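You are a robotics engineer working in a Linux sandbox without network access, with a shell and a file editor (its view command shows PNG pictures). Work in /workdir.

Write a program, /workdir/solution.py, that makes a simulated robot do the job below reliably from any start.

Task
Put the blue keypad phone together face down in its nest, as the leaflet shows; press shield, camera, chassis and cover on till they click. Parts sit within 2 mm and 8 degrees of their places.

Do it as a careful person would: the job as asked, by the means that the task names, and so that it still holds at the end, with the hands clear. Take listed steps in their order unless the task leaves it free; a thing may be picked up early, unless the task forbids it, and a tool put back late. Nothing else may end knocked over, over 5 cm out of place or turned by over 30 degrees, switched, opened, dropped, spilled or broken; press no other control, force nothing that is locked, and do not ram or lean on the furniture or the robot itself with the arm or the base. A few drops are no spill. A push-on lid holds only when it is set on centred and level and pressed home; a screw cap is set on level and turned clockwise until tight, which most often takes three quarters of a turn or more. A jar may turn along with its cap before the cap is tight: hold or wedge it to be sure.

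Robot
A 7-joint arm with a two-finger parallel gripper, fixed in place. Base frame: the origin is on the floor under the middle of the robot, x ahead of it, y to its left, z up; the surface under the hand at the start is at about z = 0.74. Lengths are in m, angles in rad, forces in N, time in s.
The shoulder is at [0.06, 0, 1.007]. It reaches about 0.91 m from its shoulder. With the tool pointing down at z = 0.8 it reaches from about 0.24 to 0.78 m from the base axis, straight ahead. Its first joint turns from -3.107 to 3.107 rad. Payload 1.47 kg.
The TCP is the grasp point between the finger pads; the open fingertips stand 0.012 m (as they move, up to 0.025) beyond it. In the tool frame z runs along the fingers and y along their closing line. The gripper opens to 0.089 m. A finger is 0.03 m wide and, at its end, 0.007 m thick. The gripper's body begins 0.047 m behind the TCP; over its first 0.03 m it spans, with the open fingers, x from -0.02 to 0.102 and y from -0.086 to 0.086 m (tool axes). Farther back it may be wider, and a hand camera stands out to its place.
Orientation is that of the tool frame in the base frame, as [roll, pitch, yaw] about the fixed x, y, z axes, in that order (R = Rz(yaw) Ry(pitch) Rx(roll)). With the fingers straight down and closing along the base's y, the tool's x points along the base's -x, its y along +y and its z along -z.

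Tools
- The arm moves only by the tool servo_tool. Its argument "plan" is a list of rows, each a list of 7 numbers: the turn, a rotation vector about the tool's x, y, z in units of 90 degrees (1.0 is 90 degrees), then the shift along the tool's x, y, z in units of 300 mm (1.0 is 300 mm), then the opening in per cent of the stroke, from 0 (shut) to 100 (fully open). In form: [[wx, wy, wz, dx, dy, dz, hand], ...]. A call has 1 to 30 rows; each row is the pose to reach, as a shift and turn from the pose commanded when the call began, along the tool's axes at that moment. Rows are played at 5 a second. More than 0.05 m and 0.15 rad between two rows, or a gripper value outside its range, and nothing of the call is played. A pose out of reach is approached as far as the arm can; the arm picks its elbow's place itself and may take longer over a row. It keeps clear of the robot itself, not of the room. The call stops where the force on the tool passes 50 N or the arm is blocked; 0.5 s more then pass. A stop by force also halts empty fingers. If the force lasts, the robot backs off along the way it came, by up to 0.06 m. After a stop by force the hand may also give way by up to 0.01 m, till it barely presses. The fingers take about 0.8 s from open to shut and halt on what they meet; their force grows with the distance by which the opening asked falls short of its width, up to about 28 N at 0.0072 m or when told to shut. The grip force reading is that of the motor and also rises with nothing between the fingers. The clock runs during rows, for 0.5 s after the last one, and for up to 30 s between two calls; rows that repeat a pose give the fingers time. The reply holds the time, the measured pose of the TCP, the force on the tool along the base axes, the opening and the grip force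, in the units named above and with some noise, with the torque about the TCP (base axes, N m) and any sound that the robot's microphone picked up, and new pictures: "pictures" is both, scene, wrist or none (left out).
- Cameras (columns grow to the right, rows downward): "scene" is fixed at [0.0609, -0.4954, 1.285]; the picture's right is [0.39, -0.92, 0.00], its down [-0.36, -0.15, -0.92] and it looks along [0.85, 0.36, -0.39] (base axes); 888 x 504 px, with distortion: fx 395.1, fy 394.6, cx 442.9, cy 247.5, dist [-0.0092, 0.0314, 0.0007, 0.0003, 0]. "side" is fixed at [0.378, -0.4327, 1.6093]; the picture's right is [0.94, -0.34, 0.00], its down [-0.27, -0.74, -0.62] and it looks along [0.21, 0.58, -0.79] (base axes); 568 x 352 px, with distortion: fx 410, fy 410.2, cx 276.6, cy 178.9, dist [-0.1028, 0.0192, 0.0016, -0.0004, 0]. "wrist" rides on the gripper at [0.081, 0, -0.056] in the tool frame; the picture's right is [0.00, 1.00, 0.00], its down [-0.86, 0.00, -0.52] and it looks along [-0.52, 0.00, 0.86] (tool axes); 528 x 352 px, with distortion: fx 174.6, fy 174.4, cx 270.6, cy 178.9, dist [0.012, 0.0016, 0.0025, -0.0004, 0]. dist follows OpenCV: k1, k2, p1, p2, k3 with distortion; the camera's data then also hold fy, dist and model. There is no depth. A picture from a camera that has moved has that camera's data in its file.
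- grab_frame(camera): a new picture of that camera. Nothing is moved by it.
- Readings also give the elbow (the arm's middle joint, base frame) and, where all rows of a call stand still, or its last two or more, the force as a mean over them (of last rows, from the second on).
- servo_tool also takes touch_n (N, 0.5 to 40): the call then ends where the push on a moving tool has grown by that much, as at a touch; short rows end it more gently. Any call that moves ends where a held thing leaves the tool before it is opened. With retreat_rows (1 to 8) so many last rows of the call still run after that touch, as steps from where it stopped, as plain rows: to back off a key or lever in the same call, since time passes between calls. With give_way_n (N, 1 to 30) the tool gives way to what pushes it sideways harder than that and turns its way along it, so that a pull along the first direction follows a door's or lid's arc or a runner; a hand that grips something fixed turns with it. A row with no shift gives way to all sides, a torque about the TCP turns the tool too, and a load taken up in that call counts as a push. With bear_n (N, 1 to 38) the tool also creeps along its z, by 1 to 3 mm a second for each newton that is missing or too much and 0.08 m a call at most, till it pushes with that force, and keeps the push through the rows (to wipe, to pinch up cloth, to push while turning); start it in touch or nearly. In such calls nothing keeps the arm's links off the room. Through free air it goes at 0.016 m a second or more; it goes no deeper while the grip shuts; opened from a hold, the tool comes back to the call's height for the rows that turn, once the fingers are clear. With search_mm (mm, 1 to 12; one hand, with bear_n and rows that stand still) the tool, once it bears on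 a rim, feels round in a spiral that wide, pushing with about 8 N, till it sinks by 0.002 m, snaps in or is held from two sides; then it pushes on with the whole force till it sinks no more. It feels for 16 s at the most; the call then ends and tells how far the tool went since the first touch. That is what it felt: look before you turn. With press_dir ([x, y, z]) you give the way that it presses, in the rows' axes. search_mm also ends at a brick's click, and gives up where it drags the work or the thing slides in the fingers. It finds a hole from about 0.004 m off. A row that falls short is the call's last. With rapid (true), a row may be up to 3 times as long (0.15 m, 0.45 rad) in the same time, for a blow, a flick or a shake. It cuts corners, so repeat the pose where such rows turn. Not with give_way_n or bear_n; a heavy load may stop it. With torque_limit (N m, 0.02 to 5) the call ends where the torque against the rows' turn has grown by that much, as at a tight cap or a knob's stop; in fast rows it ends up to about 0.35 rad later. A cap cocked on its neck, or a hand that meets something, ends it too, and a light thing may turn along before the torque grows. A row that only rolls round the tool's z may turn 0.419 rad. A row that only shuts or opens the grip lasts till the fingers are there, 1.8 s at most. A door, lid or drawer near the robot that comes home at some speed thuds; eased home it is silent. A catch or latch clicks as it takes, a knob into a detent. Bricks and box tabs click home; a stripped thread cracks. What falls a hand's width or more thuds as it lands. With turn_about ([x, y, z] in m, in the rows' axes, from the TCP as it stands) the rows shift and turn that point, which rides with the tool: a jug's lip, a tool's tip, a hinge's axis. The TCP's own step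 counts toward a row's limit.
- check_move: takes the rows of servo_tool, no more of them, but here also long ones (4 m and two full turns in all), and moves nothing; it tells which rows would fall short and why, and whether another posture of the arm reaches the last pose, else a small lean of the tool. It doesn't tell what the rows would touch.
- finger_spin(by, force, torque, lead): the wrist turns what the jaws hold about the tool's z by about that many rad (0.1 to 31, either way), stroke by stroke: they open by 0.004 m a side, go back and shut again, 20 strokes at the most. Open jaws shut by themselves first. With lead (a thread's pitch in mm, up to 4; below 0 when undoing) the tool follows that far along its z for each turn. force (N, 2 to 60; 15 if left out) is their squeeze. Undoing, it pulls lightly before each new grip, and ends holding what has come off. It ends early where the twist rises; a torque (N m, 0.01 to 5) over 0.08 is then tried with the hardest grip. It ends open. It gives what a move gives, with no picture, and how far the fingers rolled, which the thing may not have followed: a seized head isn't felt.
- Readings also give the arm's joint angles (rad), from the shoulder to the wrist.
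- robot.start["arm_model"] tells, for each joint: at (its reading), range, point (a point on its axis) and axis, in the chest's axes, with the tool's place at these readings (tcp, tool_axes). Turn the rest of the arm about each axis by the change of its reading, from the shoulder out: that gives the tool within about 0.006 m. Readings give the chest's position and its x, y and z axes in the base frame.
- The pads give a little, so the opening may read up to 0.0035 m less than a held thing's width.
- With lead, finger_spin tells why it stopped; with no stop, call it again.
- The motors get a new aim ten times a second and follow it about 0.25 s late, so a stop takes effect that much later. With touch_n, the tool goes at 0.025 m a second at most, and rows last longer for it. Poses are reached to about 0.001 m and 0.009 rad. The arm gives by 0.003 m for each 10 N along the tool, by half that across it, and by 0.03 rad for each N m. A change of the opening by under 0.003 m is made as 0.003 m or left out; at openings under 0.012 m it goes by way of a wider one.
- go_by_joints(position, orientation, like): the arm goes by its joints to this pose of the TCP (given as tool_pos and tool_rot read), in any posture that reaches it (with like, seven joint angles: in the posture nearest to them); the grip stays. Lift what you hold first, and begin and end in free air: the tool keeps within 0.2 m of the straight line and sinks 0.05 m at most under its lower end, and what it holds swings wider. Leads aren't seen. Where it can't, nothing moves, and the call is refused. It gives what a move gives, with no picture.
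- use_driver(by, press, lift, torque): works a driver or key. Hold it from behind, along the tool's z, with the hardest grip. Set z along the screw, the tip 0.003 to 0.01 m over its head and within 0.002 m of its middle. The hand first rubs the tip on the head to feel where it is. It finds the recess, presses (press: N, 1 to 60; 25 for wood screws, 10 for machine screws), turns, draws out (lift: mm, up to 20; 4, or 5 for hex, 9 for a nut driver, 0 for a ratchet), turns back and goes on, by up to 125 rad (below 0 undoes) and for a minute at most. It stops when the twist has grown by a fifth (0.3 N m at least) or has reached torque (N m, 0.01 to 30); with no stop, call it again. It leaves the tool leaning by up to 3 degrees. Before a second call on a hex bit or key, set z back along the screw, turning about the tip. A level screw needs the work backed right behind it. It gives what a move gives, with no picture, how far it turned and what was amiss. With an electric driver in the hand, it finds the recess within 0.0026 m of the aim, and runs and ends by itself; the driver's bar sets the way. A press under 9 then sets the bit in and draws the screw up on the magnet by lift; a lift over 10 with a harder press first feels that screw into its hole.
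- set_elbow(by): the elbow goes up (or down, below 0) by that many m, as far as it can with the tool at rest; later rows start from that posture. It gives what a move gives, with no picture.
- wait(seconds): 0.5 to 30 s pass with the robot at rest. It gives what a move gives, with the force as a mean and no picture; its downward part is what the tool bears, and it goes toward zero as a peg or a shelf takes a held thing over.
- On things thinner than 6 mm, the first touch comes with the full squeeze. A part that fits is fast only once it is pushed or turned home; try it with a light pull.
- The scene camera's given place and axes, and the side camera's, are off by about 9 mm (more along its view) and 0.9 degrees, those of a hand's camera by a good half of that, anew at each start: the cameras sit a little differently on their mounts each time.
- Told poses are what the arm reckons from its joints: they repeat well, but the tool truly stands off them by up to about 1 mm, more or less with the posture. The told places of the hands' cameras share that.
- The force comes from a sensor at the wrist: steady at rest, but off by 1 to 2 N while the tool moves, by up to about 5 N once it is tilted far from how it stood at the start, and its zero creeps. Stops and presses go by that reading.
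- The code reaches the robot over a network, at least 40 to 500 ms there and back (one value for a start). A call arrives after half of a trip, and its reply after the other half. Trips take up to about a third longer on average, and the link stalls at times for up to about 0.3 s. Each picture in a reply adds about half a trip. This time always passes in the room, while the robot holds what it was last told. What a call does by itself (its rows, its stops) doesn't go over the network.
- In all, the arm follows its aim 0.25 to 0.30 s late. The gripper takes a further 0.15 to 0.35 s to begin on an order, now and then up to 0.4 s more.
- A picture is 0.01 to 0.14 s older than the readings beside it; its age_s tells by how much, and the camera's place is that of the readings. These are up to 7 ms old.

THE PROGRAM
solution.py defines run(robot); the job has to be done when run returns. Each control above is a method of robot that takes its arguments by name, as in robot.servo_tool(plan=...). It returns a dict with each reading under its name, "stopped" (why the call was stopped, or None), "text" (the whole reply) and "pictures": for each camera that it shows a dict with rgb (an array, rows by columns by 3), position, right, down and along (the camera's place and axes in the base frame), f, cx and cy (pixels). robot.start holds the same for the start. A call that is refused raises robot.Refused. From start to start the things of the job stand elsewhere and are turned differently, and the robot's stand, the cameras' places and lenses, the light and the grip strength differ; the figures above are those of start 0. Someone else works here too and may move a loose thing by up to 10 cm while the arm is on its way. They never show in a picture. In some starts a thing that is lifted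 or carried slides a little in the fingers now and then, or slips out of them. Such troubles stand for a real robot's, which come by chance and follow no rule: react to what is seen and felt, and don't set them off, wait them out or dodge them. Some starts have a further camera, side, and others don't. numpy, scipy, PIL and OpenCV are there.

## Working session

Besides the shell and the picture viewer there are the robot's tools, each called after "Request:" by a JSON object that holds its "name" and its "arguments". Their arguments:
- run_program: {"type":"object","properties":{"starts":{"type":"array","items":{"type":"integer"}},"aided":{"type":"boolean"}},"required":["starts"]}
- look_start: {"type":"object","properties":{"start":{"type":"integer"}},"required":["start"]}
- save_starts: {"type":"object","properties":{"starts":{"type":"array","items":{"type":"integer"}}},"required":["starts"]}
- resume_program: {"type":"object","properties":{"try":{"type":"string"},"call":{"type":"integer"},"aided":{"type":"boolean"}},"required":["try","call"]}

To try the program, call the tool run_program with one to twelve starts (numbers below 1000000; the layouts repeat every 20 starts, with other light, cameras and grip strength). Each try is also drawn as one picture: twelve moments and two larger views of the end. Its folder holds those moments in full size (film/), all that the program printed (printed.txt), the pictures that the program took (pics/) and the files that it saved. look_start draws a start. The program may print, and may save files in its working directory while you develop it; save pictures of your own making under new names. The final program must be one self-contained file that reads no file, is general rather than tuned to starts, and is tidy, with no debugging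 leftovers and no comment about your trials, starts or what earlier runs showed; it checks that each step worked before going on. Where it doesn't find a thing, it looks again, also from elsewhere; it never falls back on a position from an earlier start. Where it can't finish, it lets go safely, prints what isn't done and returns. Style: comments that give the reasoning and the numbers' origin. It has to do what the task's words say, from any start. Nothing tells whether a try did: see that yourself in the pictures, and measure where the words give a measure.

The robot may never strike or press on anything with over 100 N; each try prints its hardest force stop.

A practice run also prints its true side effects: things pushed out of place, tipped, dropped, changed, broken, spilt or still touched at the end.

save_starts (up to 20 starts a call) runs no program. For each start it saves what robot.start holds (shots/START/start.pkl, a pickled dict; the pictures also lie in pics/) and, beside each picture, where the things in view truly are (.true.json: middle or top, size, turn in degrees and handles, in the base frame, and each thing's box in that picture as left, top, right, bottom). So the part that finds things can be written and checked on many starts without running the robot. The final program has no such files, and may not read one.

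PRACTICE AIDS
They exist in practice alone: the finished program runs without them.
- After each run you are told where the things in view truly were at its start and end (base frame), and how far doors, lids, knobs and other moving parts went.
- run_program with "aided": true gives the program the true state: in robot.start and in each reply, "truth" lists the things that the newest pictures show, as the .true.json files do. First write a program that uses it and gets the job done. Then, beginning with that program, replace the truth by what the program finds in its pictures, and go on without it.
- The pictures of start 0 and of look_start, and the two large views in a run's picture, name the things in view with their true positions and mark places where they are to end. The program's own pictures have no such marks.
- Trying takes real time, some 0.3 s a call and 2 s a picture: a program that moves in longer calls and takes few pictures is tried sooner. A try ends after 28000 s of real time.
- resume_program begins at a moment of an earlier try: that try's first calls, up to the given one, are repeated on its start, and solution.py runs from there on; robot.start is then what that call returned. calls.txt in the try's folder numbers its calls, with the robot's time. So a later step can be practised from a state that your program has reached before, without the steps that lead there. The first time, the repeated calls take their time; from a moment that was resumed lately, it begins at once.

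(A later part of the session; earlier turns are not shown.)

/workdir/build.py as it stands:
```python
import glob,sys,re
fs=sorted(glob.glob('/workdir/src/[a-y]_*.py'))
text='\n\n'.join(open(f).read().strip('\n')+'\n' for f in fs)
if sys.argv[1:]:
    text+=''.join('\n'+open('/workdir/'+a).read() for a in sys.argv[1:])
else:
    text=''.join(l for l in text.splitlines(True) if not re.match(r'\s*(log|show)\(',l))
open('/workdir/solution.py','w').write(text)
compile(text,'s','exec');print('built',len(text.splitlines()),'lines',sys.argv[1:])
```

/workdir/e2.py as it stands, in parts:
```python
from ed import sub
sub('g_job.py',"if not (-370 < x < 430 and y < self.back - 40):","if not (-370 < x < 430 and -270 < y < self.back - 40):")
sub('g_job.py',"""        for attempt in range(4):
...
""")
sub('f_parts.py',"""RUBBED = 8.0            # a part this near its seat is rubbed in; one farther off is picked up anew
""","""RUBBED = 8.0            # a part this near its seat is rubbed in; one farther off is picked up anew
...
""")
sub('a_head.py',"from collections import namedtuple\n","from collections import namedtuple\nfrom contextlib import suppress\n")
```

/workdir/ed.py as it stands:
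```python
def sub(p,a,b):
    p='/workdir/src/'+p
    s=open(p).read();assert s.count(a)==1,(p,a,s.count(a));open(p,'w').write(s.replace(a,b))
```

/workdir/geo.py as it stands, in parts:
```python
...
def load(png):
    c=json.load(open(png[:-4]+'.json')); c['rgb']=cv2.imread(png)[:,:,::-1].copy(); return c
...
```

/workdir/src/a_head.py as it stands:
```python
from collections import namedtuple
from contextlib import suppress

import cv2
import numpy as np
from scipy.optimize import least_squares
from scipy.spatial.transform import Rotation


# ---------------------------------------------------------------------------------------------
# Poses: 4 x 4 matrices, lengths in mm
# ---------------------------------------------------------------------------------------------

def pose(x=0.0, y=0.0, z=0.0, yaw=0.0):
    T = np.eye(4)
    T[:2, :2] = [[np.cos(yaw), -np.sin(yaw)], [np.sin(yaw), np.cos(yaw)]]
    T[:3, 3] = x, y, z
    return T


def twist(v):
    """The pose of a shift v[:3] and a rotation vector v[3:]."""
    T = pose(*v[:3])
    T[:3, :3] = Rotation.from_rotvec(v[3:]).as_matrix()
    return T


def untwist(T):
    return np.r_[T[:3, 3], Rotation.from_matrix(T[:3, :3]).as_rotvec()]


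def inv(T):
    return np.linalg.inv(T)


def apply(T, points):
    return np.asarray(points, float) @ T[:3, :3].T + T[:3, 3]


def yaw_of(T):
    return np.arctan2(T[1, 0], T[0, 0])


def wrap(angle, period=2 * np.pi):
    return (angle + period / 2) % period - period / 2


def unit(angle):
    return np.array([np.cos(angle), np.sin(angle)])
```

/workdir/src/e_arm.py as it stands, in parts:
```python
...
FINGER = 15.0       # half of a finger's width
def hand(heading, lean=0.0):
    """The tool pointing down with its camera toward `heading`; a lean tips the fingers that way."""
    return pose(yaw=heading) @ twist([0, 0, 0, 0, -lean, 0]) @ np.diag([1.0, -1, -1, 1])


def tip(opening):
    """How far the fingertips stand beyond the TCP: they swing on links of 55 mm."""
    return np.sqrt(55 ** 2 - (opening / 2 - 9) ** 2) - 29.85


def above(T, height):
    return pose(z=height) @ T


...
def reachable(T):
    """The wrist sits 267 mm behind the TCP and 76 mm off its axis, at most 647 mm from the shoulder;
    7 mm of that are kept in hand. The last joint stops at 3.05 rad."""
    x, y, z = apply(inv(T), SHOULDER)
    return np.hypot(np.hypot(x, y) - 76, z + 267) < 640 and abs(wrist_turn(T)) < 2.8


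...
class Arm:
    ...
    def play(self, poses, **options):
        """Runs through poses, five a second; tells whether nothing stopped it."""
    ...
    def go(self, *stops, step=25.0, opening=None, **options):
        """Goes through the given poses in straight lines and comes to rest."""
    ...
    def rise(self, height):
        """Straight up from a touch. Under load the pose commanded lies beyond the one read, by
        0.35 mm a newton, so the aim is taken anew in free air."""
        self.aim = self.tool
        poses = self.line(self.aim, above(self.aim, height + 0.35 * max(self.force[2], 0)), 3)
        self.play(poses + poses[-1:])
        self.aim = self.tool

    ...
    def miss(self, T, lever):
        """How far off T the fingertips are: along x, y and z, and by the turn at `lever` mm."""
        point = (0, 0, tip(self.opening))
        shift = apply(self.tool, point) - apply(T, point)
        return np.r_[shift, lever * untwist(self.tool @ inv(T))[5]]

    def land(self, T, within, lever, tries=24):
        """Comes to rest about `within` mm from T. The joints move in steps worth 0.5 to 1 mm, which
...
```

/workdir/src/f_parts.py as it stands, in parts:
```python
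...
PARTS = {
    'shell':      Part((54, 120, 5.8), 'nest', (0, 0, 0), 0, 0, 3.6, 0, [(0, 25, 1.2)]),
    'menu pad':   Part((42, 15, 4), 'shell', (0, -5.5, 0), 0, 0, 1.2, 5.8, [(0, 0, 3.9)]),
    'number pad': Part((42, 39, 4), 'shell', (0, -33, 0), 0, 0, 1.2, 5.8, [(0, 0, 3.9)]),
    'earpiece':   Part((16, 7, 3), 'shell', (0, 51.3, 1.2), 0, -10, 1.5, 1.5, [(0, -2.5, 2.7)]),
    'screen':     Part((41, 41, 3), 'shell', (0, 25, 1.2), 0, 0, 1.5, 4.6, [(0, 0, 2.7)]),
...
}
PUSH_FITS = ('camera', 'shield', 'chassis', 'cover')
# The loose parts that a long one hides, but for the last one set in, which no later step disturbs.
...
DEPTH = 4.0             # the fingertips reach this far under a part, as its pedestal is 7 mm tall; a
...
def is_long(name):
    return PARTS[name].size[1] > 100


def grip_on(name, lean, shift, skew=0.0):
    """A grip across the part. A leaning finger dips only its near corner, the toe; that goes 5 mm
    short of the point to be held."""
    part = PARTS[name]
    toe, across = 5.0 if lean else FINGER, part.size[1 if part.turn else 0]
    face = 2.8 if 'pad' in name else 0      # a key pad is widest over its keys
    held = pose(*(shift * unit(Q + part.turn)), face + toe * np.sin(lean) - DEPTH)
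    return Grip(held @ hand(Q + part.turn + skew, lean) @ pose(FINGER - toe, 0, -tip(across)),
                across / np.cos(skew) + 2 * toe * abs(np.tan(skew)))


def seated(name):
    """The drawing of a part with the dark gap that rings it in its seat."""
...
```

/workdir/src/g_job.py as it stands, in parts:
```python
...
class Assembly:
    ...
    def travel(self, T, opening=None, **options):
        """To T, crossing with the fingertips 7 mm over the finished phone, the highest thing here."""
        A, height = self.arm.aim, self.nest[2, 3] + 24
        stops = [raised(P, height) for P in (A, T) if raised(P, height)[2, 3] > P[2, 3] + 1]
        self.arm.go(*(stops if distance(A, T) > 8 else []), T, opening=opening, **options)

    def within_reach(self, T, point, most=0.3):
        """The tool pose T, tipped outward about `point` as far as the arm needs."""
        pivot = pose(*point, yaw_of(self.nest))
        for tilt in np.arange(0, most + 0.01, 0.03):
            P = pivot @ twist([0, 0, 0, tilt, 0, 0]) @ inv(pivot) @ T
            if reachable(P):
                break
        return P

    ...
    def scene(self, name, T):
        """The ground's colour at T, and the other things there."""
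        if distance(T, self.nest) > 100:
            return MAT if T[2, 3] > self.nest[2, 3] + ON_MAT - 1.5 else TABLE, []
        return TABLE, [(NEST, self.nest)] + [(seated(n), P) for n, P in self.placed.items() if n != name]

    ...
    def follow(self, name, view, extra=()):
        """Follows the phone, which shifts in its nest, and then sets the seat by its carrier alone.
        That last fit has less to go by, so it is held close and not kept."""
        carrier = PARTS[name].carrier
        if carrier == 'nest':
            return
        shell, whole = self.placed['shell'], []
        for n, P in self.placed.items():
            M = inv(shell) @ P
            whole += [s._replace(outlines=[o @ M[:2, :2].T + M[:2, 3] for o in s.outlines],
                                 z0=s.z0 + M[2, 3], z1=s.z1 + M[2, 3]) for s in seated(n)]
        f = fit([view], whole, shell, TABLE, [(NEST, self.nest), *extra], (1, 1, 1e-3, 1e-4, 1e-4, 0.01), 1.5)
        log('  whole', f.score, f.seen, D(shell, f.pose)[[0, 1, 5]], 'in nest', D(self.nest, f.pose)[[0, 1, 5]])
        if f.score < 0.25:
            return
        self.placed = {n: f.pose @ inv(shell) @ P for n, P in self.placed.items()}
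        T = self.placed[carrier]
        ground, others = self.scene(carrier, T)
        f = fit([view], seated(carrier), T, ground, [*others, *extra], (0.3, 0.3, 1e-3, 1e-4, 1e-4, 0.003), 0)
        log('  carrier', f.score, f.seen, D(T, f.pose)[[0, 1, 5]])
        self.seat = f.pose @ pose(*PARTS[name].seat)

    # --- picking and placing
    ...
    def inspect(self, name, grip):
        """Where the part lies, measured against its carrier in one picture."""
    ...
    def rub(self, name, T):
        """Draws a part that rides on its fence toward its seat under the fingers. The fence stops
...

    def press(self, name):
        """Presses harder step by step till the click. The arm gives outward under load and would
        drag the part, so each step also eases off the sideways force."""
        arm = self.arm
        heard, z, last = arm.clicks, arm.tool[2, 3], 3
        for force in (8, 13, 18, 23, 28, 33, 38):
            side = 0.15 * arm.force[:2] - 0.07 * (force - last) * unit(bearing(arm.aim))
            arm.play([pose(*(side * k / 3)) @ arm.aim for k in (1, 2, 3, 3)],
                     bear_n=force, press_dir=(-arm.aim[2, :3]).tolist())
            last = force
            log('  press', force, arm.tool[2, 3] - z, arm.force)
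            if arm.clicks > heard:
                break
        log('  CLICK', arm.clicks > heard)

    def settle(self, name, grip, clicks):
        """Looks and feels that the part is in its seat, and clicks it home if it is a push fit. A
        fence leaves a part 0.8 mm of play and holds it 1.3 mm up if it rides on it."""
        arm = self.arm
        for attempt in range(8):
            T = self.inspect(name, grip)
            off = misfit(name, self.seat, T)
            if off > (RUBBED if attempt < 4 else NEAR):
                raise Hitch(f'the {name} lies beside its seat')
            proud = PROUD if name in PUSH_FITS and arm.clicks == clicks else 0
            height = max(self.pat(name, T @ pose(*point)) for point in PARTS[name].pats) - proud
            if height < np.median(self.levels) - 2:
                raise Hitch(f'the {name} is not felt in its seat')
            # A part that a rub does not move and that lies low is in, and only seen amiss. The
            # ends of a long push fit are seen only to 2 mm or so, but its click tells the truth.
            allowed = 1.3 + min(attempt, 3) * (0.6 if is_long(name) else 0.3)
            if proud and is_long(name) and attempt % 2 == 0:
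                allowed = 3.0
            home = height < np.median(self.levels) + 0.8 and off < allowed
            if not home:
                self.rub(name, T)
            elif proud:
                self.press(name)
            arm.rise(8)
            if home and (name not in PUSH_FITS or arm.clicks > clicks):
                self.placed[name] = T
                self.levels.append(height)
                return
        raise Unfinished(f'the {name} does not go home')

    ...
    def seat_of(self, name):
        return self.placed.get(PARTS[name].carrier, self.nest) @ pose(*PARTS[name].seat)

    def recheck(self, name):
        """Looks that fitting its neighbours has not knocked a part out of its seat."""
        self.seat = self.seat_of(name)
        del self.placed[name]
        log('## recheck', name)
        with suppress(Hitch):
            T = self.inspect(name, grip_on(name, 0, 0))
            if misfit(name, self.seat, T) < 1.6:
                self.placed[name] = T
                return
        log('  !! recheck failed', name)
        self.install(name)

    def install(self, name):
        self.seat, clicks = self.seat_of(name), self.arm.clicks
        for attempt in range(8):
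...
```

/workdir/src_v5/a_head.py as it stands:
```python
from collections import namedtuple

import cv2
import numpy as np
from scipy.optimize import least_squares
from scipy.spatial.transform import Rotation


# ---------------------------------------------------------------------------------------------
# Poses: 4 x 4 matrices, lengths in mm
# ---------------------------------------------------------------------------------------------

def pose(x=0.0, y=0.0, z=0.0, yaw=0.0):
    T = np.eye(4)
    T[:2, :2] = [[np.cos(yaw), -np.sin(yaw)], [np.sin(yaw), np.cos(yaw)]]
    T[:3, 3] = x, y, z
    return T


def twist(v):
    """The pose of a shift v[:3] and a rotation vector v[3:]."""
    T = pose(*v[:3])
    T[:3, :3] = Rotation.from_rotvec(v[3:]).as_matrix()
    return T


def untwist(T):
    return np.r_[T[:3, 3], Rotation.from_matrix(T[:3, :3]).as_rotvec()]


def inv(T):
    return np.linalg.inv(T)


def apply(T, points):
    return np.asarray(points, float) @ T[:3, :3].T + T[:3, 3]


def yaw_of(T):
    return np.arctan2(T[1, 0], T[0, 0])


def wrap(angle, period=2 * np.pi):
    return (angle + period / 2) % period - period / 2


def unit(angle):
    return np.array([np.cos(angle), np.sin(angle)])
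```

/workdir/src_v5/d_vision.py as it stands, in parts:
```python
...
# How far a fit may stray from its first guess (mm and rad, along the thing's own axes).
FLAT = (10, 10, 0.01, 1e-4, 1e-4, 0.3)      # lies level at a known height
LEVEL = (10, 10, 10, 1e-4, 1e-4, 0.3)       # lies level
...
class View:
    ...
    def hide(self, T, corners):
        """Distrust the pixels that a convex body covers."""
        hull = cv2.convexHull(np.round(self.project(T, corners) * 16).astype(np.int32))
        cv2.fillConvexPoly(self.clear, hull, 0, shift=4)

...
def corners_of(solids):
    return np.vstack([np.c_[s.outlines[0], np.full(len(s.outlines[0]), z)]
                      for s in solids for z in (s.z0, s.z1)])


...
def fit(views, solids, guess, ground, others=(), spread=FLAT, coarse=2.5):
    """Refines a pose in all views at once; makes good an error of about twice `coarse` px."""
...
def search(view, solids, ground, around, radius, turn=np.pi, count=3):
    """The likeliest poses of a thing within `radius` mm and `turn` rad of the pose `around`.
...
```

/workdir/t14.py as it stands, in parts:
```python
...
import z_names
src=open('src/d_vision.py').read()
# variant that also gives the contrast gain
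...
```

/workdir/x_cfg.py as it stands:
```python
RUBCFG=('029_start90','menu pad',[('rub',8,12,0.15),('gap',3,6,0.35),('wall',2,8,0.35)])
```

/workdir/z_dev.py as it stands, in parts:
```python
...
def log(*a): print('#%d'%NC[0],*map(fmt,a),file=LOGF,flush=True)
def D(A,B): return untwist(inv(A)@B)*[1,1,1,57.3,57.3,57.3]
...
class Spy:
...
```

```bash
cd /workdir && python st.py 020 021 029 | cut -c1-330; python - <<'E'
import re,glob,numpy as np
from collections import defaultdict
A=defaultdict(list)
for d in sorted(glob.glob('/workdir/runs/02[019]*')):
    for l in open(d+'/log.txt'):
        m=re.search(r'INSTALL (.*) t=',l)
        if m: name=m.group(1)
        m=re.search(r'PAT (\S+) (\S+)',l)
        if m: A[name].append(round(float(m.group(1))-float(m.group(2)),1))
for n,a in A.items(): print(n,np.round(np.percentile(a,[5,25,50,75,90]),2),sorted(a)[-8:])
E
```

```text
020_start40 | chassis:#436 !! rub [-2.48 0.75 0. ] 0.21
020_start41
020_start45 | number pad:#133 !! rub [2.23 0.1 0. ] 1.27 | cover:#520 !! rub [ 0.52 -1.76 0. ] 1.11 | cover:#529 !! rub [ 0.89 -1.81 0. ] 1.25 | cover:#538 !! rub [-0.97 -1.87 0. ] 1.59
020_start46 | SLIDE menu pad (-0 -2 -1 t1) | SLIDE torch (1 -2 -1 t1)
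020_start47
020_start48 | board:#207 !! rub [-0.81 1.6 0. ] 1.03
020_start49 | board:#225 !! rub [-1.54 2.12 0. ] -0.09 | chassis:#458 !! rub [-3.38 0.46 0. ] 0.03
020_start50 | chassis:#416 !! rub [-2.41 0.3 0. ] 0.06
021_start62 | board:#209 !! rub [-0.61 -1.67 0. ] -1.00
021_start63 | number pad:#133 !! rub [-0.9 -0.75 0. ] 1.57 | cover:#503 STOP stopped in row 14: the held thing left the tool; t | cover:#503 !! Hitch stopped in row 14: the held thing left the too
021_start64 | motor:#275 !! ground -6.36 | cover:#472 !! rub [ 1.73 -2.06 0. ] 2.32 | cover:#481 !! rub [ 1.65 -3.5 0. ] 3.98 | cover:#490 !! rub [ 1.97 -3.15 0. ] 4.06 | cover:#499 !! rub [ 1.81 -2.91 0. ] 2.81 | cover:#501 !! Hitch the cover does not go home
021_start71 | battery:#456 !! rub [1.66 0.33 0. ] -0.39 | battery:#465 !! rub [1.47 0.6 0. ] -0.43 | battery:#475 !! rub [1.42 0.65 0. ] -0.52 | cover:#511 !! rub [-0.5 -1.42 0. ] 0.45 | cover:#521 !! rub [1.33 0.44 0. ] 0.99 | cover:#530 !! rub [-1.12 -1.41 0. ] 0.51 | cover:#539 !! rub [0.82 1.4 0. ] 0.25 | cover:#541 !! Hitch
021_start72 | board:#209 !! rub [-1.64 -2.25 0. ] -0.63
021_start73 | board:#216 !! rub [-0.53 1.79 0. ] -0.32
021_start74 | board:#198 !! rub [ 1.65 -0.28 0. ] -0.02 | chassis:#418 !! rub [-3.69 0.02 0. ] -0.79 | chassis:#427 !! rub [-2.64 -0.29 0. ] -0.69
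021_start75 | motor:#299 !! ground -6.72 | battery:#475 !! rub [ 1.24 -0.82 0. ] -0.06
021_start77 | board:#211 !! rub [-0.27 -2.2 0. ] -0.58
021_start78 | screen:#174 !! rub [-8.33 -1.17 0. ] -0.19 | camera:#250 STOP stopped in row 5: the arm was blocked; the command | camera:#262 !! rub [-1.14 -0.89 0. ] -0.80 | camera:#273 !! rub [1.4 0.07 0. ] 0.66 | camera:#285 !! rub [-0.76 0.54 0. ] 2.53 | camera:#297 !! rub [ 0.96 -0.88 0. ] -1.42 | camera:#299 !! Hitch the ca
029_start63
029_start64 | menu pad:#88 !! rub [ 1.18 -2.55 0. ] 0.31 | menu pad:#97 !! rub [ 1.17 -2.37 0. ] 0.98 | menu pad:#106 !! rub [ 1.16 -2.3 0. ] 0.90 | menu pad:#115 !! rub [ 1.26 -2.14 0. ] 0.38 | menu pad:#125 !! rub [ 1.35 -2.07 0. ] 0.38 | menu pad:#136 !! rub [ 1.63 -1.9 0. ] 0.33 | menu pad:#146 !! rub [ 1.36 -2.06 0. ] 0.27 
029_start71
029_start78 | menu pad:#95 !! rub [ 0.27 -2.21 0. ] -2.13 | screen:#200 !! MOVED menu pad [633. 48. 757. 2.] -> [633. 47. 757.  | board:#243 !! rub [ 0.09 -2.1 0. ] -0.81 | battery:#531 !! rub [ 1.41 -0.4 0. ] 0.30
029_start83 | menu pad:#90 !! rub [-0.48 -2.27 0. ] -0.59 | menu pad:#99 !! rub [-0.35 -2.2 0. ] -0.55 | menu pad:#108 !! rub [-0.21 -2.08 0. ] -0.63 | number pad:#148 !! rub [0.55 1.63 0. ] 0.08 | screen:#211 !! MOVED number pad [606. 96. 757. 2.] -> [606. 97. 756
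029_start85 | number pad:#122 !! rub [1.16 1.12 0. ] 1.12 | number pad:#131 !! rub [ 1.15 -0.55 0. ] 1.30 | number pad:#140 !! rub [ 1.09 -1.02 0. ] 1.33 | number pad:#149 !! rub [ 1.21 -0.14 0. ] 1.24 | number pad:#158 !! rub [ 0.98 -0.92 0. ] 1.32 | number pad:#167 !! rub [ 1.6 -0.23 0. ] 1.26 | number pad:#176 !! rub [ 1.2 -0
029_start86 | menu pad:#104 !! rub [ 1.06 -2.17 0. ] 0.55 | number pad:#141 !! rub [0.16 1.92 0. ] -0.08 | number pad:#150 !! rub [1.37 0.74 0. ] 0.11 | number pad:#160 !! rub [0.72 1.33 0. ] -0.10 | number pad:#169 !! rub [1.18 1.01 0. ] 0.00 | number pad:#178 !! rub [1.05 1.04 0. ] -0.03 | number pad:#187 !! rub [1.23 0.98 0. 
029_start89
029_start90 | menu pad:#98 !! rub [ 0.29 -2.68 0. ] -1.59 | menu pad:#107 !! rub [ 0.22 -2.63 0. ] -1.80 | menu pad:#116 !! rub [ 0.35 -2.65 0. ] -1.80 | menu pad:#125 !! rub [ 0.17 -2.75 0. ] -1.84 | menu pad:#134 !! rub [ 0.14 -2.67 0. ] -1.87 | menu pad:#143 !! rub [ 0.18 -2.62 0. ] -1.79 | menu pad:#152 !! rub [ 0.26 -2.59 0
029_start92 | screen:#169 !! MOVED menu pad [414. 552. 757. 2.] -> [414. 552. 756
speaker    spot>=0.78 next<=0.47 close>=0.80 slant>=0.86 seat>=0.80 whole>=0.58 off 0.43/0.89 pat -0.37..0.26 
screen     spot>=0.84 next<=0.38 close>=0.84 slant>=0.84 seat>=0.63 whole>=0.79 off 0.56/7.40 pat -0.50..1.21 
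torch      spot>=0.82 next<=0.63 close>=0.80 slant>=0.85 seat>=0.93 whole>=0.46 off 0.40/0.82 pat -0.31..0.13 
earpiece   spot>=0.82 next<=0.59 close>=0.79 slant>=0.86 seat>=0.83 whole>=0.76 off 0.89/1.29 pat -0.47..0.06 
camera     spot>=0.51 next<=0.63 close>=0.00 slant>=0.84 seat>=0.43 whole>=0.49 off 0.46/0.80 pat 1.04..5.30 [8, 8, 8, 8, 8, 8, 13, 13, 13, 13, 13, 13, 13, 13, 13, 13, 13, 13, 13, 13, 13, 13, 18, 18]
number pad spot>=0.82 next<=0.54 close>=0.86 slant>=0.86 seat>=0.90 whole>=0.66 off 0.58/1.70 pat -0.27..1.31 
SIM        spot>=0.58 next<=0.32 close>=0.76 slant>=0.77 seat>=0.78 whole>=0.58 off 0.42/0.73 pat -0.21..0.31 
battery    spot>=0.72 next<=0.58 close>=0.73 slant>=0.68 seat>=0.79 whole>=0.47 off 0.43/0.80 pat -0.36..1.26 
chassis    spot>=0.73 next<=0.43 close>=0.77 slant>=0.76 seat>=0.56 whole>=0.67 off 1.18/3.06 pat 1.00..1.45 [23, 23, 23, 23, 23, 23, 23, 23, 28, 28, 28, 28, 28, 28, 28, 28, 28, 28, 28, 28, 28, 33, 33, 33]
motor      spot>=0.59 next<=0.52 close>=0.71 slant>=0.26 seat>=0.91 whole>=0.48 off 0.30/0.65 pat -0.31..0.22 
board      spot>=0.58 next<=0.39 close>=0.74 slant>=0.57 seat>=0.49 whole>=0.83 off 1.14/2.04 pat -0.56..1.96 
menu pad   spot>=0.59 next<=0.41 close>=0.61 slant>=0.63 seat>=0.89 whole>=0.59 off 1.07/2.01 pat -0.30..1.31 
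shell      spot>=0.50 next<=0.44 close>=0.00 slant>=0.61 seat>=0.62 whole>=0.00 off 0.32/0.70 pat -0.21..0.44 
shield     spot>=0.63 next<=0.52 close>=0.60 slant>=0.71 seat>=0.79 whole>=0.65 off 0.36/0.65 pat 0.94..1.48 [18, 18, 18, 18, 18, 18, 18, 18, 18, 18, 23, 23, 23, 23, 28, 28, 28, 28, 28, 28, 28, 28, 28, 28]
cover      spot>=0.66 next<=0.38 close>=0.00 slant>=0.50 seat>=0.42 whole>=0.61 off 1.06/6.97 pat -0.45..2.32 [13, 13, 13, 18, 18, 18, 18, 18, 18, 18, 18, 23, 23, 23, 23, 23, 23, 23, 23, 23, 23, 28, 28]
shell [-0.2   0.08  0.1   0.2   0.3 ] [0.2, 0.2, 0.2, 0.3, 0.3, 0.3, 0.3, 0.4]
menu pad [-0.07  0.1   0.2   1.    1.1 ] [1.1, 1.1, 1.1, 1.1, 1.1, 1.2, 1.3, 1.3]
number pad [-0.2  0.   0.2  0.9  1. ] [1.0, 1.0, 1.0, 1.0, 1.1, 1.1, 1.2, 1.3]
earpiece [-0.38 -0.3  -0.2  -0.1  -0.  ] [-0.1, -0.1, -0.1, -0.1, -0.0, -0.0, 0.1, 0.1]
screen [-0.4 -0.2 -0.2 -0.1 -0. ] [-0.1, -0.1, 0.0, -0.0, -0.0, -0.0, 0.1, 1.2]
board [-0.5 -0.3 -0.2  0.1  0.4] [0.2, 0.3, 0.4, 0.4, 0.8, 1.2, 1.5, 2.0]
camera [1.1 1.2 1.3 1.5 5.1] [1.5, 1.5, 1.5, 1.6, 5.1, 5.1, 5.2, 5.3]
shield [1.02 1.1  1.2  1.4  1.4 ] [1.4, 1.4, 1.4, 1.4, 1.4, 1.4, 1.4, 1.5]
motor [-0.3  -0.12  0.    0.1   0.1 ] [0.1, 0.1, 0.1, 0.1, 0.1, 0.1, 0.2, 0.2]
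torch [-0.3  -0.2  -0.1  -0.08  0.07] [-0.1, -0.1, 0.0, 0.0, -0.0, 0.1, 0.1, 0.1]
SIM [0.  0.  0.1 0.2 0.2] [0.1, 0.2, 0.2, 0.2, 0.2, 0.2, 0.3, 0.3]
speaker [-0.3  -0.1   0.    0.12  0.2 ] [0.1, 0.1, 0.2, 0.2, 0.2, 0.2, 0.2, 0.3]
chassis [1.1  1.2  1.2  1.3  1.32] [1.3, 1.3, 1.3, 1.3, 1.3, 1.4, 1.4, 1.4]
battery [-0.3  -0.1   0.    0.3   0.92] [0.3, 0.5, 0.8, 0.9, 0.9, 1.0, 1.2, 1.3]
cover [1.   1.12 1.3  1.3  1.96] [1.3, 1.3, 1.4, 1.4, 2.2, 2.2, 2.3, 2.3]
```

```bash
cd /workdir && cp -r src src_v6 && python - <<'E'
from ed import sub
sub('f_parts.py',"""    face = 2.8 if 'pad' in name else 0      # a key pad is widest over its keys
    held = pose(*(shift * unit(Q + part.turn)), face + toe * np.sin(lean) - DEPTH)
""","""    depth = 2.5 if name == 'chassis' else DEPTH     # there the shell's rim is in the fingers' way
    held = pose(*(shift * unit(Q + part.turn)), toe * np.sin(lean) - depth)
""")
sub('a_head.py',"from contextlib import suppress\n","from contextlib import suppress\nfrom copy import deepcopy\n")
sub('g_job.py','''        """Follows the phone, which shifts in its nest, and then sets the seat by its carrier alone.
        That last fit has less to go by, so it is held close and not kept."""
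''','''        """Follows the phone, which shifts in its nest, and sets the part's seat by it. A small seat
        is then set by the bare carrier, since the loose parts in it have some play. That fit has
        less to go by, and is not kept."""
''')
sub('g_job.py','''        T = self.placed[carrier]
        ground, others = self.scene(carrier, T)
        f = fit([view], seated(carrier), T, ground, [*others, *extra], (0.3, 0.3, 1e-3, 1e-4, 1e-4, 0.003), 0)
        log('  carrier', f.score, f.seen, D(T, f.pose)[[0, 1, 5]])
        self.seat = f.pose @ pose(*PARTS[name].seat)
''','''        self.seat = self.seat_of(name)
        if is_long(name):
            return
        T, bare = self.placed[carrier], deepcopy(view)
        for solids, P in [(seated(n), P) for n, P in self.placed.items() if is_after(n, carrier)] + list(extra):
            corners = corners_of(solids)
            bare.hide(P, corners + np.sign(corners) * (0.7, 0.7, 0))
        ground, others = self.scene(carrier, T)
        f = fit([bare], seated(carrier), T, ground, [*others, *extra], NUDGED, 0)
        log('  carrier', f.score, f.seen, D(T, f.pose)[[0, 1, 5]])
        if f.score > 0.45:
            self.seat = f.pose @ pose(*PARTS[name].seat)
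''')
sub('g_job.py',"(1, 1, 1e-3, 1e-4, 1e-4, 0.01), 1.5)","NUDGED, 1.5)")
sub('d_vision.py',"FLAT = (10,","NUDGED = (1, 1, 1e-3, 1e-4, 1e-4, 0.01)     # has at most been jogged\nFLAT = (10,")
sub('f_parts.py',"def grip_on(","""def is_after(name, other):
    return list(PARTS).index(name) > list(PARTS).index(other)


def grip_on(""")
sub('g_job.py','''    def press(self, name):
''','''    def skim(self, name, T, choice):
        """A rubber pad clings to the shell and can't be rubbed along. So the slanted end of the shut
        fingers skims in over its raised edge, at the height of a pad that is home, and pushes it
        only till it drops in. `choice` counts down from the edge that stands out most."""
        arm, (w, h, top) = self.arm, PARTS[name].size
        strokes = []
        for way, depth, width in ((0, w, h), (Q, h, w), (2 * Q, w, h), (-Q, h, w)):
            aside = max(width / 2 - 8, 0)
            edges = [T @ pose(yaw=way) @ pose(-depth / 2, y) for y in (-aside, aside)]
            out, E = max(((-depth / 2 - (inv(self.seat @ pose(yaw=way)) @ E)[0, 3], E) for E in edges), key=lambda e: e[0])
            P = (E @ pose(-1.2, 0, top + 0.1 + np.median(self.levels)) @ twist([0, 0, 0, 0, -0.35, 0])
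                 @ pose(FINGER, 0, tip(0)) @ hand(0 if 0 <= way <= Q else 2 * Q))
            log('    edge', np.degrees(way), out, reachable(P))
            if out > 0.3 and reachable(P):
                strokes.append((out, E[:3, 0], P))
        if not strokes:
            return
        out, way, P = sorted(strokes, key=lambda s: -s[0])[choice % len(strokes)]
        log('  !! skim', out, way)
        self.travel(above(P, 6), 0)
        arm.land(above(P, 2), 0.25, 1)
        arm.go(P, pose(*((out + 4) * way)) @ P, step=0.7)
        log('   skimmed', arm.force, arm.miss(arm.aim, 1))
        arm.rise(8)

    def press(self, name):
''')
sub('g_job.py','''            home = height < np.median(self.levels) + 0.8 and off < allowed
            if not home:
                self.rub(name, T)
            elif proud:
                self.press(name)
            arm.rise(8)
            if home and (name not in PUSH_FITS or arm.clicks > clicks):
                self.placed[name] = T
''','''            home = height < np.median(self.levels) + (0.65 if attempt < 3 else 0.8) and off < allowed
            if home and proud:
                self.press(name)
            elif not home and name not in KEY_PADS:
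                self.rub(name, T)
            arm.rise(8)
            if not home and name in KEY_PADS:
                self.skim(name, T, attempt // 2)
            if home and (name not in PUSH_FITS or arm.clicks > clicks):
                # The touch may have pushed it the last of the way.
                self.placed[name] = T if is_long(name) or off < 0.7 else self.inspect(name, grip)
''')
sub('f_parts.py',"PUSH_FITS = (","KEY_PADS = ('menu pad', 'number pad')\nPUSH_FITS = (")
E
cat > x_skim.py <<'E'
import pickle,glob
def run(robot):
    robot=Spy(robot)
    job=Assembly(robot);arm=job.arm
    p=arm.tool[:3,3]
    best=None
    for RUN,NAME in (('029_start90','menu pad'),('029_start64','menu pad'),('029_start86','number pad'),('029_start85','number pad'),('029_start83','menu pad')):
        s=pickle.load(open(f'/workdir/runs/{RUN}/states.pkl','rb'))[NAME]
        d=np.linalg.norm(s['job']['nest'][:2,3]-p[:2])
        if RUN in SKIM: best=(d,RUN,NAME,s) if best is None or d<best[0] else best
    _,RUN,NAME,s=best;print(RUN,NAME)
    job.__dict__.update(s['job']);arm.mount,arm.mount_error=s['arm']['mount'],s['arm']['mount_error']
    job.seat=job.seat_of(NAME);grip=grip_on(NAME,0,0)
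    arm.rise(8)
    try: job.settle(NAME,grip,0);print('home')
    except Exception as e: print('FAIL',repr(e))
    print(''.join(l for l in open('log.txt') if any(k in l for k in ('RESULT','PAT','skim','edge','STOP'))))
E
echo "SKIM=('029_start90','029_start64','029_start86')" > x_cfg.py
python build.py z_dev.py x_cfg.py x_skim.py; for s in 90 64 86 85 83; do grep -n "INSTALL\|RESULT\|PAT" runs/029_start$s/log.txt | sed -n 1,40p | grep -A5 "INSTALL \(menu\|number\)" | cut -c1-100 | head -12; echo; done
```

```text
built 1422 lines ['z_dev.py', 'x_cfg.py', 'x_skim.py']
38:#67 #### INSTALL menu pad t=151 cpu=42 ['joint angles: [0.281, 0.731, -0.459, 1.613, 0.389, 0.89,
53:#93   RESULT 0.91 [-1.69 -0.18  1.59] 1.91 TRUE [633, -52] yaw -88.0 tilt 2 z [754, 760]
54:#98   PAT 1.14 0.04 [-0.7  0.8  1.9]
59:#102   RESULT 0.91 [-1.63 -0.14  1.8 ] 1.88 TRUE [633, -52] yaw -88.0 tilt 2 z [754, 760]
60:#107   PAT 1.14 0.04 [-0.6  0.6  1.8]
65:#111   RESULT 0.90 [-1.66 -0.22  1.8 ] 1.91 TRUE [633, -52] yaw -88.0 tilt 2 z [754, 760]

38:#62 #### INSTALL menu pad t=148 cpu=43 ['joint angles: [1.052, 0.97, -0.108, 1.103, 0.103, 1.073,
53:#83   RESULT 0.92 [-1.7   0.62 -0.31] 1.74 TRUE [413, 553] yaw -45.0 tilt 2 z [754, 760]
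54:#88   PAT 0.98 -0.02 [0.  0.  1.9]
59:#92   RESULT 0.93 [-1.55  0.52 -0.98] 1.69 TRUE [414, 553] yaw -46.0 tilt 2 z [754, 760]
60:#97   PAT 1.29 -0.02 [-0.2 -0.4  2.1]
65:#101   RESULT 0.92 [-1.5   0.49 -0.9 ] 1.62 TRUE [414, 553] yaw -46.0 tilt 2 z [754, 760]

38:#81 #### INSTALL menu pad t=190 cpu=42 ['joint angles: [1.005, 0.937, -0.141, 1.162, 0.131, 1.051
53:#99   RESULT 0.92 [-1.33  0.47 -0.55] 1.40 TRUE [449, 518] yaw -45.0 tilt 2 z [754, 760]
54:#104   PAT 0.93 0.04 [-0.2  0.1  2.1]
59:#108   RESULT 0.92 [-1.19  0.31 -0.16] 1.21 TRUE [449, 517] yaw -45.0 tilt 2 z [754, 760]
60:#113   PAT 0.22 0.04 [-0.1  0.2  0.8]
61:#114 #### INSTALL number pad t=257 cpu=43 ['joint angles: [1.025, 0.805, -0.138, 1.391, 0.124, 0.
76:#136   RESULT 0.93 [ 0.59 -0.71  0.08] 0.74 TRUE [431, 495] yaw -45.0 tilt 2 z [754, 760]
77:#141   PAT 0.93 0.07 [-0.3  0.   2.1]
82:#145   RESULT 0.92 [-0.16 -0.53 -0.11] 0.58 TRUE [431, 496] yaw -45.0 tilt 2 z [754, 760]
83:#150   PAT 1.02 0.07 [0.7 0.5 1.9]
88:#154   RESULT 0.94 [ 0.14 -0.49  0.1 ] 0.53 TRUE [431, 496] yaw -45.0 tilt 2 z [754, 760]

38:#64 #### INSTALL menu pad t=150 cpu=41 ['joint angles: [0.464, 0.731, -0.48, 1.618, 0.41, 0.894, 
53:#86   RESULT 0.90 [-1.04  0.26  0.2 ] 1.07 TRUE [634, 48] yaw -89.0 tilt 2 z [754, 760]
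54:#91   PAT 0.15 0.08 [-0.4  0.   2.6]
55:#92 #### INSTALL number pad t=199 cpu=42 ['joint angles: [0.515, 0.637, -0.496, 1.773, 0.391, 0.8
70:#117   RESULT 0.91 [ 0.42 -0.44 -1.12] 0.85 TRUE [606, 45] yaw -91.0 tilt 2 z [754, 760]
71:#122   PAT 1.16 0.15 [-0.2  0.2  2.6]
76:#126   RESULT 0.91 [-0.13 -0.26 -1.3 ] 0.75 TRUE [606, 46] yaw -91.0 tilt 2 z [754, 760]
77:#131   PAT 1.00 0.15 [-0.4  0.2  2.5]
82:#135   RESULT 0.92 [-0.34 -0.36 -1.33] 0.86 TRUE [606, 46] yaw -91.0 tilt 2 z [754, 760]

38:#65 #### INSTALL menu pad t=159 cpu=40 ['joint angles: [0.583, 0.768, -0.538, 1.585, 0.468, 0.918
53:#85   RESULT 0.92 [-1.29  0.27  0.59] 1.37 TRUE [633, 98] yaw -89.0 tilt 2 z [754, 760]
54:#90   PAT 0.80 0.08 [-0.2 -0.4  2.3]
59:#94   RESULT 0.91 [-1.21  0.19  0.55] 1.29 TRUE [633, 98] yaw -89.0 tilt 2 z [754, 760]
60:#99   PAT 1.19 0.08 [ 0.1 -0.2  2.4]
65:#103   RESULT 0.91 [-1.08  0.11  0.63] 1.17 TRUE [633, 98] yaw -89.0 tilt 2 z [754, 760]
--
73:#118 #### INSTALL number pad t=269 cpu=42 ['joint angles: [0.632, 0.679, -0.546, 1.728, 0.442, 0.
88:#143   RESULT 0.93 [ 0.68 -0.24 -0.08] 0.71 TRUE [606, 96] yaw -89.0 tilt 2 z [754, 760]
89:#148   PAT 1.02 0.16 [-0.6  0.   2.4]
94:#152   RESULT 0.93 [ 0.5  -0.13 -0.11] 0.53 TRUE [606, 96] yaw -89.0 tilt 2 z [754, 760]
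95:#157   PAT 0.21 0.16 [ 0.1 -0.1  0. ]
```

```bash
cd /workdir && python - <<'E'
from ed import sub
sub('g_job.py',"if out > 0.3 and reachable(P):","if reachable(P):")
sub('g_job.py',"        if not strokes:\n            return\n","")
sub('g_job.py',"self.skim(name, T, attempt // 2)","self.skim(name, T, 0 if off > 1.2 else attempt % 3)")
E
python build.py z_dev.py x_cfg.py x_skim.py
```

```text
built 1420 lines ['z_dev.py', 'x_cfg.py', 'x_skim.py']
```

Request:
{"name": "resume_program", "arguments": {"try": "029_start90", "call": 93, "aided": true}}

```text
start 90: the program ran to its end; ended at 238 s after 23 calls; force stops 0; side effects: none; picture: runs/034_start90/film.png
truly, at the start (base frame, m): blue front shell middle [0.548, 0.066, 0.756], turned -83.0 degrees; white number pad middle [0.668, -0.287, 0.755], turned -100.0 degrees; green menu pad middle [0.533, -0.191, 0.755], turned -100.0 degrees; long green board middle [0.525, 0.241, 0.754], turned -83.0 degrees; small screen module middle [0.682, -0.213, 0.754], turned -100.0 degrees; ringer speaker middle [0.52, -0.265, 0.755], turned -100.0 degrees; yellow sim card middle [0.507, -0.336, 0.753], turned -100.0 degrees; small grey battery middle [0.679, 0.092, 0.756], turned -83.0 degrees; steel board shield middle [0.655, -0.363, 0.755], turned -100.0 degrees; rear chassis middle [0.537, 0.154, 0.757], turned -83.0 degrees; blue battery cover middle [0.662, 0.221, 0.756], turned 7.0 degrees; module rest middle [0.597, -0.279, 0.746], turned -100.0 degrees
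truly, at the end (base frame, m): blue front shell middle [0.639, -0.053, 0.757], turned -90.0 degrees; white number pad middle [0.668, -0.287, 0.755], turned -100.0 degrees; green menu pad middle [0.634, -0.052, 0.756], turned -90.0 degrees; long green board middle [0.525, 0.241, 0.754], turned -83.0 degrees; small screen module middle [0.682, -0.213, 0.754], turned -100.0 degrees; ringer speaker middle [0.52, -0.265, 0.755], turned -100.0 degrees; yellow sim card middle [0.507, -0.336, 0.753], turned -100.0 degrees; small grey battery middle [0.679, 0.092, 0.756], turned -83.0 degrees; steel board shield middle [0.655, -0.363, 0.755], turned -100.0 degrees; rear chassis middle [0.537, 0.154, 0.757], turned -83.0 degrees; blue battery cover middle [0.662, 0.221, 0.756], turned 7.0 degrees; housing rest middle [0.591, 0.161, 0.746], turned -83.0 degrees; module rest middle [0.597, -0.279, 0.746], turned -100.0 degrees; leaflet middle [0.872, 0.028, 0.873], turned -96.0 degrees
029_start90 menu pad
home
#3   RESULT 0.91 [-1.71 -0.2   1.73] 1.94 TRUE [633, -52] yaw -88.0 tilt 2 z [754, 760]
#9   PAT 1.12 0.04 [-0.3  0.5  2.3]
#10     edge 0.00 1.70 True
#10     edge 90.00 0.59 True
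#10     edge 180.00 -1.72 True
#10     edge -90.00 0.19 True
#10   !! skim 1.70 [ 0.03 -1.    0.  ]
#14    skimmed [-0.7  1.2 -0.5] [-0.4   0.17  0.15 -0.  ]
#17   RESULT 0.94 [-0.26  0.55  0.18] 0.62 TRUE [634, -52] yaw -90.0 tilt 0 z [754, 758]
#22   PAT 0.04 0.04 [-1.   0.6  2. ]
```

Request:
{"name": "resume_program", "arguments": {"try": "029_start64", "call": 83, "aided": true}}

```text
start 64: the program ran to its end; ended at 232 s after 23 calls; force stops 0; side effects: none; picture: runs/035_start64/film.png
truly, at the start (base frame, m): blue front shell middle [0.282, 0.555, 0.756], turned -42.0 degrees; white number pad middle [0.58, 0.466, 0.755], turned -26.0 degrees; green menu pad middle [0.452, 0.361, 0.755], turned -26.0 degrees; long green board middle [0.152, 0.673, 0.754], turned -42.0 degrees; small screen module middle [0.513, 0.499, 0.754], turned -26.0 degrees; black earpiece middle [0.481, 0.428, 0.754], turned -26.0 degrees; white torch module middle [0.577, 0.382, 0.755], turned -26.0 degrees; coin motor middle [0.623, 0.36, 0.755], turned -26.0 degrees; ringer speaker middle [0.52, 0.329, 0.755], turned -26.0 degrees; yellow sim card middle [0.584, 0.297, 0.753], turned -26.0 degrees; small grey battery middle [0.366, 0.658, 0.756], turned -42.0 degrees; steel board shield middle [0.65, 0.432, 0.755], turned -26.0 degrees; square camera middle [0.529, 0.405, 0.755], turned -26.0 degrees; rear chassis middle [0.217, 0.614, 0.757], turned -42.0 degrees; blue battery cover middle [0.269, 0.746, 0.756], turned 48.0 degrees; module rest middle [0.554, 0.399, 0.746], turned -26.0 degrees
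truly, at the end (base frame, m): blue front shell middle [0.418, 0.556, 0.757], turned -45.0 degrees; white number pad middle [0.58, 0.466, 0.755], turned -26.0 degrees; green menu pad middle [0.414, 0.552, 0.756], turned -44.0 degrees; long green board middle [0.152, 0.673, 0.754], turned -42.0 degrees; small screen module middle [0.513, 0.499, 0.754], turned -26.0 degrees; black earpiece middle [0.481, 0.428, 0.754], turned -26.0 degrees; white torch module middle [0.577, 0.382, 0.755], turned -26.0 degrees; coin motor middle [0.623, 0.36, 0.755], turned -26.0 degrees; ringer speaker middle [0.52, 0.329, 0.755], turned -26.0 degrees; yellow sim card middle [0.584, 0.297, 0.753], turned -26.0 degrees; small grey battery middle [0.366, 0.658, 0.756], turned -42.0 degrees; steel board shield middle [0.65, 0.432, 0.755], turned -26.0 degrees; square camera middle [0.529, 0.405, 0.755], turned -26.0 degrees; rear chassis middle [0.217, 0.614, 0.757], turned -42.0 degrees; blue battery cover middle [0.269, 0.746, 0.756], turned 48.0 degrees; housing rest middle [0.254, 0.654, 0.746], turned -42.0 degrees
029_start64 menu pad
home
#3   RESULT 0.92 [-1.72  0.7  -0.35] 1.77 TRUE [413, 553] yaw -45.0 tilt 2 z [754, 760]
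#8   PAT 1.06 -0.02 [-0.1 -0.2  1.8]
#9     edge 0.00 1.72 True
#9     edge 90.00 -0.62 True
#9     edge 180.00 -1.72 True
#9     edge -90.00 0.77 False
#9   !! skim 1.72 [ 0.7  -0.71 -0.  ]
#14    skimmed [-0.2  0.2 -0.5] [ 0.36  0.43  0.8  -0.  ]
#17   RESULT 0.94 [0.06 0.17 1.05] 0.56 TRUE [414, 552] yaw -44.0 tilt 0 z [754, 758]
#22   PAT 0.06 -0.02 [-0.8 -0.6  1.8]
```

Request:
{"name": "resume_program", "arguments": {"try": "029_start86", "call": 173, "aided": true}}

```text
start 86: the program ran to its end; ended at 436 s after 24 calls; force stops 0; side effects: none; picture: runs/036_start86/film.png
truly, at the start (base frame, m): blue front shell middle [0.263, 0.562, 0.756], turned -65.0 degrees; white number pad middle [0.614, 0.436, 0.755], turned -36.0 degrees; green menu pad middle [0.47, 0.354, 0.755], turned -36.0 degrees; long green board middle [0.19, 0.722, 0.754], turned -65.0 degrees; small screen module middle [0.553, 0.479, 0.754], turned -36.0 degrees; white torch module middle [0.596, 0.354, 0.755], turned -36.0 degrees; coin motor middle [0.638, 0.324, 0.755], turned -36.0 degrees; ringer speaker middle [0.531, 0.311, 0.755], turned -36.0 degrees; yellow sim card middle [0.59, 0.269, 0.753], turned -36.0 degrees; small grey battery middle [0.381, 0.625, 0.756], turned -65.0 degrees; steel board shield middle [0.677, 0.391, 0.755], turned -36.0 degrees; rear chassis middle [0.227, 0.642, 0.757], turned -65.0 degrees; blue battery cover middle [0.327, 0.743, 0.756], turned 25.0 degrees; housing rest middle [0.277, 0.665, 0.746], turned -65.0 degrees
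truly, at the end (base frame, m): blue front shell middle [0.454, 0.521, 0.757], turned -45.0 degrees; white number pad middle [0.43, 0.497, 0.756], turned -45.0 degrees; green menu pad middle [0.45, 0.517, 0.756], turned -45.0 degrees; long green board middle [0.19, 0.722, 0.754], turned -65.0 degrees; small screen module middle [0.553, 0.479, 0.754], turned -36.0 degrees; black earpiece middle [0.51, 0.415, 0.754], turned -36.0 degrees; white torch module middle [0.596, 0.354, 0.755], turned -36.0 degrees; coin motor middle [0.638, 0.324, 0.755], turned -36.0 degrees; ringer speaker middle [0.531, 0.311, 0.755], turned -36.0 degrees; yellow sim card middle [0.59, 0.269, 0.753], turned -36.0 degrees; small grey battery middle [0.381, 0.625, 0.756], turned -65.0 degrees; steel board shield middle [0.677, 0.391, 0.755], turned -36.0 degrees; rear chassis middle [0.227, 0.642, 0.757], turned -65.0 degrees; blue battery cover middle [0.327, 0.743, 0.756], turned 25.0 degrees; module rest middle [0.576, 0.374, 0.746], turned -36.0 degrees; housing rest middle [0.277, 0.665, 0.746], turned -65.0 degrees
029_start86 number pad
home
#3   RESULT 0.93 [ 1.3  -0.91 -0.37] 1.42 TRUE [431, 496] yaw -45.0 tilt 2 z [754, 760]
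#8   PAT 1.21 0.07 [-0.3 -0.3  2.2]
#9     edge 0.00 -1.22 True
#9     edge 90.00 1.00 True
#9     edge 180.00 1.37 True
#9     edge -90.00 -0.83 False
#9   !! skim 1.37 [-0.71  0.7   0.  ]
#14    skimmed [-0.1 -0.1  0.5] [-0.2   0.01 -0.15 -0.  ]
#17   RESULT 0.97 [-0.18 -0.52 -0.4 ] 0.66 TRUE [430, 497] yaw -45.0 tilt 0 z [754, 758]
#23   PAT 0.11 0.07 [-0.2 -0.4  2.2]
```

```bash
cd /workdir && echo "SKIM=('029_start85',)" > x_cfg.py && python build.py z_dev.py x_cfg.py x_skim.py
```

```text
built 1420 lines ['z_dev.py', 'x_cfg.py', 'x_skim.py']
```

Request:
{"name": "resume_program", "arguments": {"try": "029_start85", "call": 135, "aided": true}}

```text
start 85: the program ran to its end; ended at 327 s after 21 calls; force stops 0; side effects: none; picture: runs/037_start85/film.png
truly, at the start (base frame, m): blue front shell middle [0.566, 0.183, 0.756], turned -96.0 degrees; white number pad middle [0.753, -0.127, 0.755], turned -90.0 degrees; green menu pad middle [0.603, -0.057, 0.755], turned -90.0 degrees; long green board middle [0.584, 0.358, 0.754], turned -96.0 degrees; small screen module middle [0.753, -0.052, 0.754], turned -90.0 degrees; black earpiece middle [0.676, -0.054, 0.754], turned -90.0 degrees; white torch module middle [0.675, -0.16, 0.755], turned -90.0 degrees; coin motor middle [0.675, -0.212, 0.755], turned -90.0 degrees; ringer speaker middle [0.603, -0.132, 0.755], turned -90.0 degrees; yellow sim card middle [0.602, -0.204, 0.753], turned -90.0 degrees; small grey battery middle [0.699, 0.177, 0.756], turned -96.0 degrees; steel board shield middle [0.752, -0.204, 0.755], turned -90.0 degrees; square camera middle [0.676, -0.107, 0.755], turned -90.0 degrees; rear chassis middle [0.575, 0.27, 0.757], turned -96.0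 degrees; blue battery cover middle [0.713, 0.306, 0.756], turned -6.0 degrees; module rest middle [0.681, -0.132, 0.746], turned -90.0 degrees
truly, at the end (base frame, m): blue front shell middle [0.639, 0.047, 0.757], turned -90.0 degrees; white number pad middle [0.606, 0.047, 0.756], turned -91.0 degrees; green menu pad middle [0.634, 0.047, 0.756], turned -90.0 degrees; long green board middle [0.584, 0.358, 0.754], turned -96.0 degrees; small screen module middle [0.753, -0.052, 0.754], turned -90.0 degrees; black earpiece middle [0.676, -0.054, 0.754], turned -90.0 degrees; white torch module middle [0.675, -0.16, 0.755], turned -90.0 degrees; coin motor middle [0.675, -0.212, 0.755], turned -90.0 degrees; ringer speaker middle [0.603, -0.132, 0.755], turned -90.0 degrees; yellow sim card middle [0.602, -0.204, 0.753], turned -90.0 degrees; small grey battery middle [0.699, 0.177, 0.756], turned -96.0 degrees; steel board shield middle [0.752, -0.204, 0.755], turned -90.0 degrees; square camera middle [0.676, -0.107, 0.755], turned -90.0 degrees; rear chassis middle [0.575, 0.27, 0.757], turned -96.0 degrees; blue battery cover middle [0.713, 0.306, 0.756], turned -6.0 degrees; module rest middle [0.681, -0.132, 0.746], turned -90.0 degrees
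029_start85 number pad
home
#3   RESULT 0.92 [ 1.01 -0.33 -1.07] 1.38 TRUE [606, 46] yaw -91.0 tilt 2 z [754, 760]
#8   PAT 0.87 0.15 [-0.1  0.   2.5]
#9     edge 0.00 -0.80 True
#9     edge 90.00 0.57 True
#9     edge 180.00 1.22 True
#9     edge -90.00 -0.09 True
#9   !! skim 1.22 [0.01 1.   0.  ]
#12    skimmed [ 0.7 -0.3 -0.4] [-0.4   0.5   0.57  0.  ]
#15   RESULT 0.96 [ 0.01 -0.28 -0.56] 0.49 TRUE [606, 47] yaw -91.0 tilt 0 z [754, 758]
#20   PAT 0.16 0.15 [-0.3  0.   2.7]
```

```bash
cd /workdir && python build.py z_dev.py
```

```text
built 1400 lines ['z_dev.py']
```

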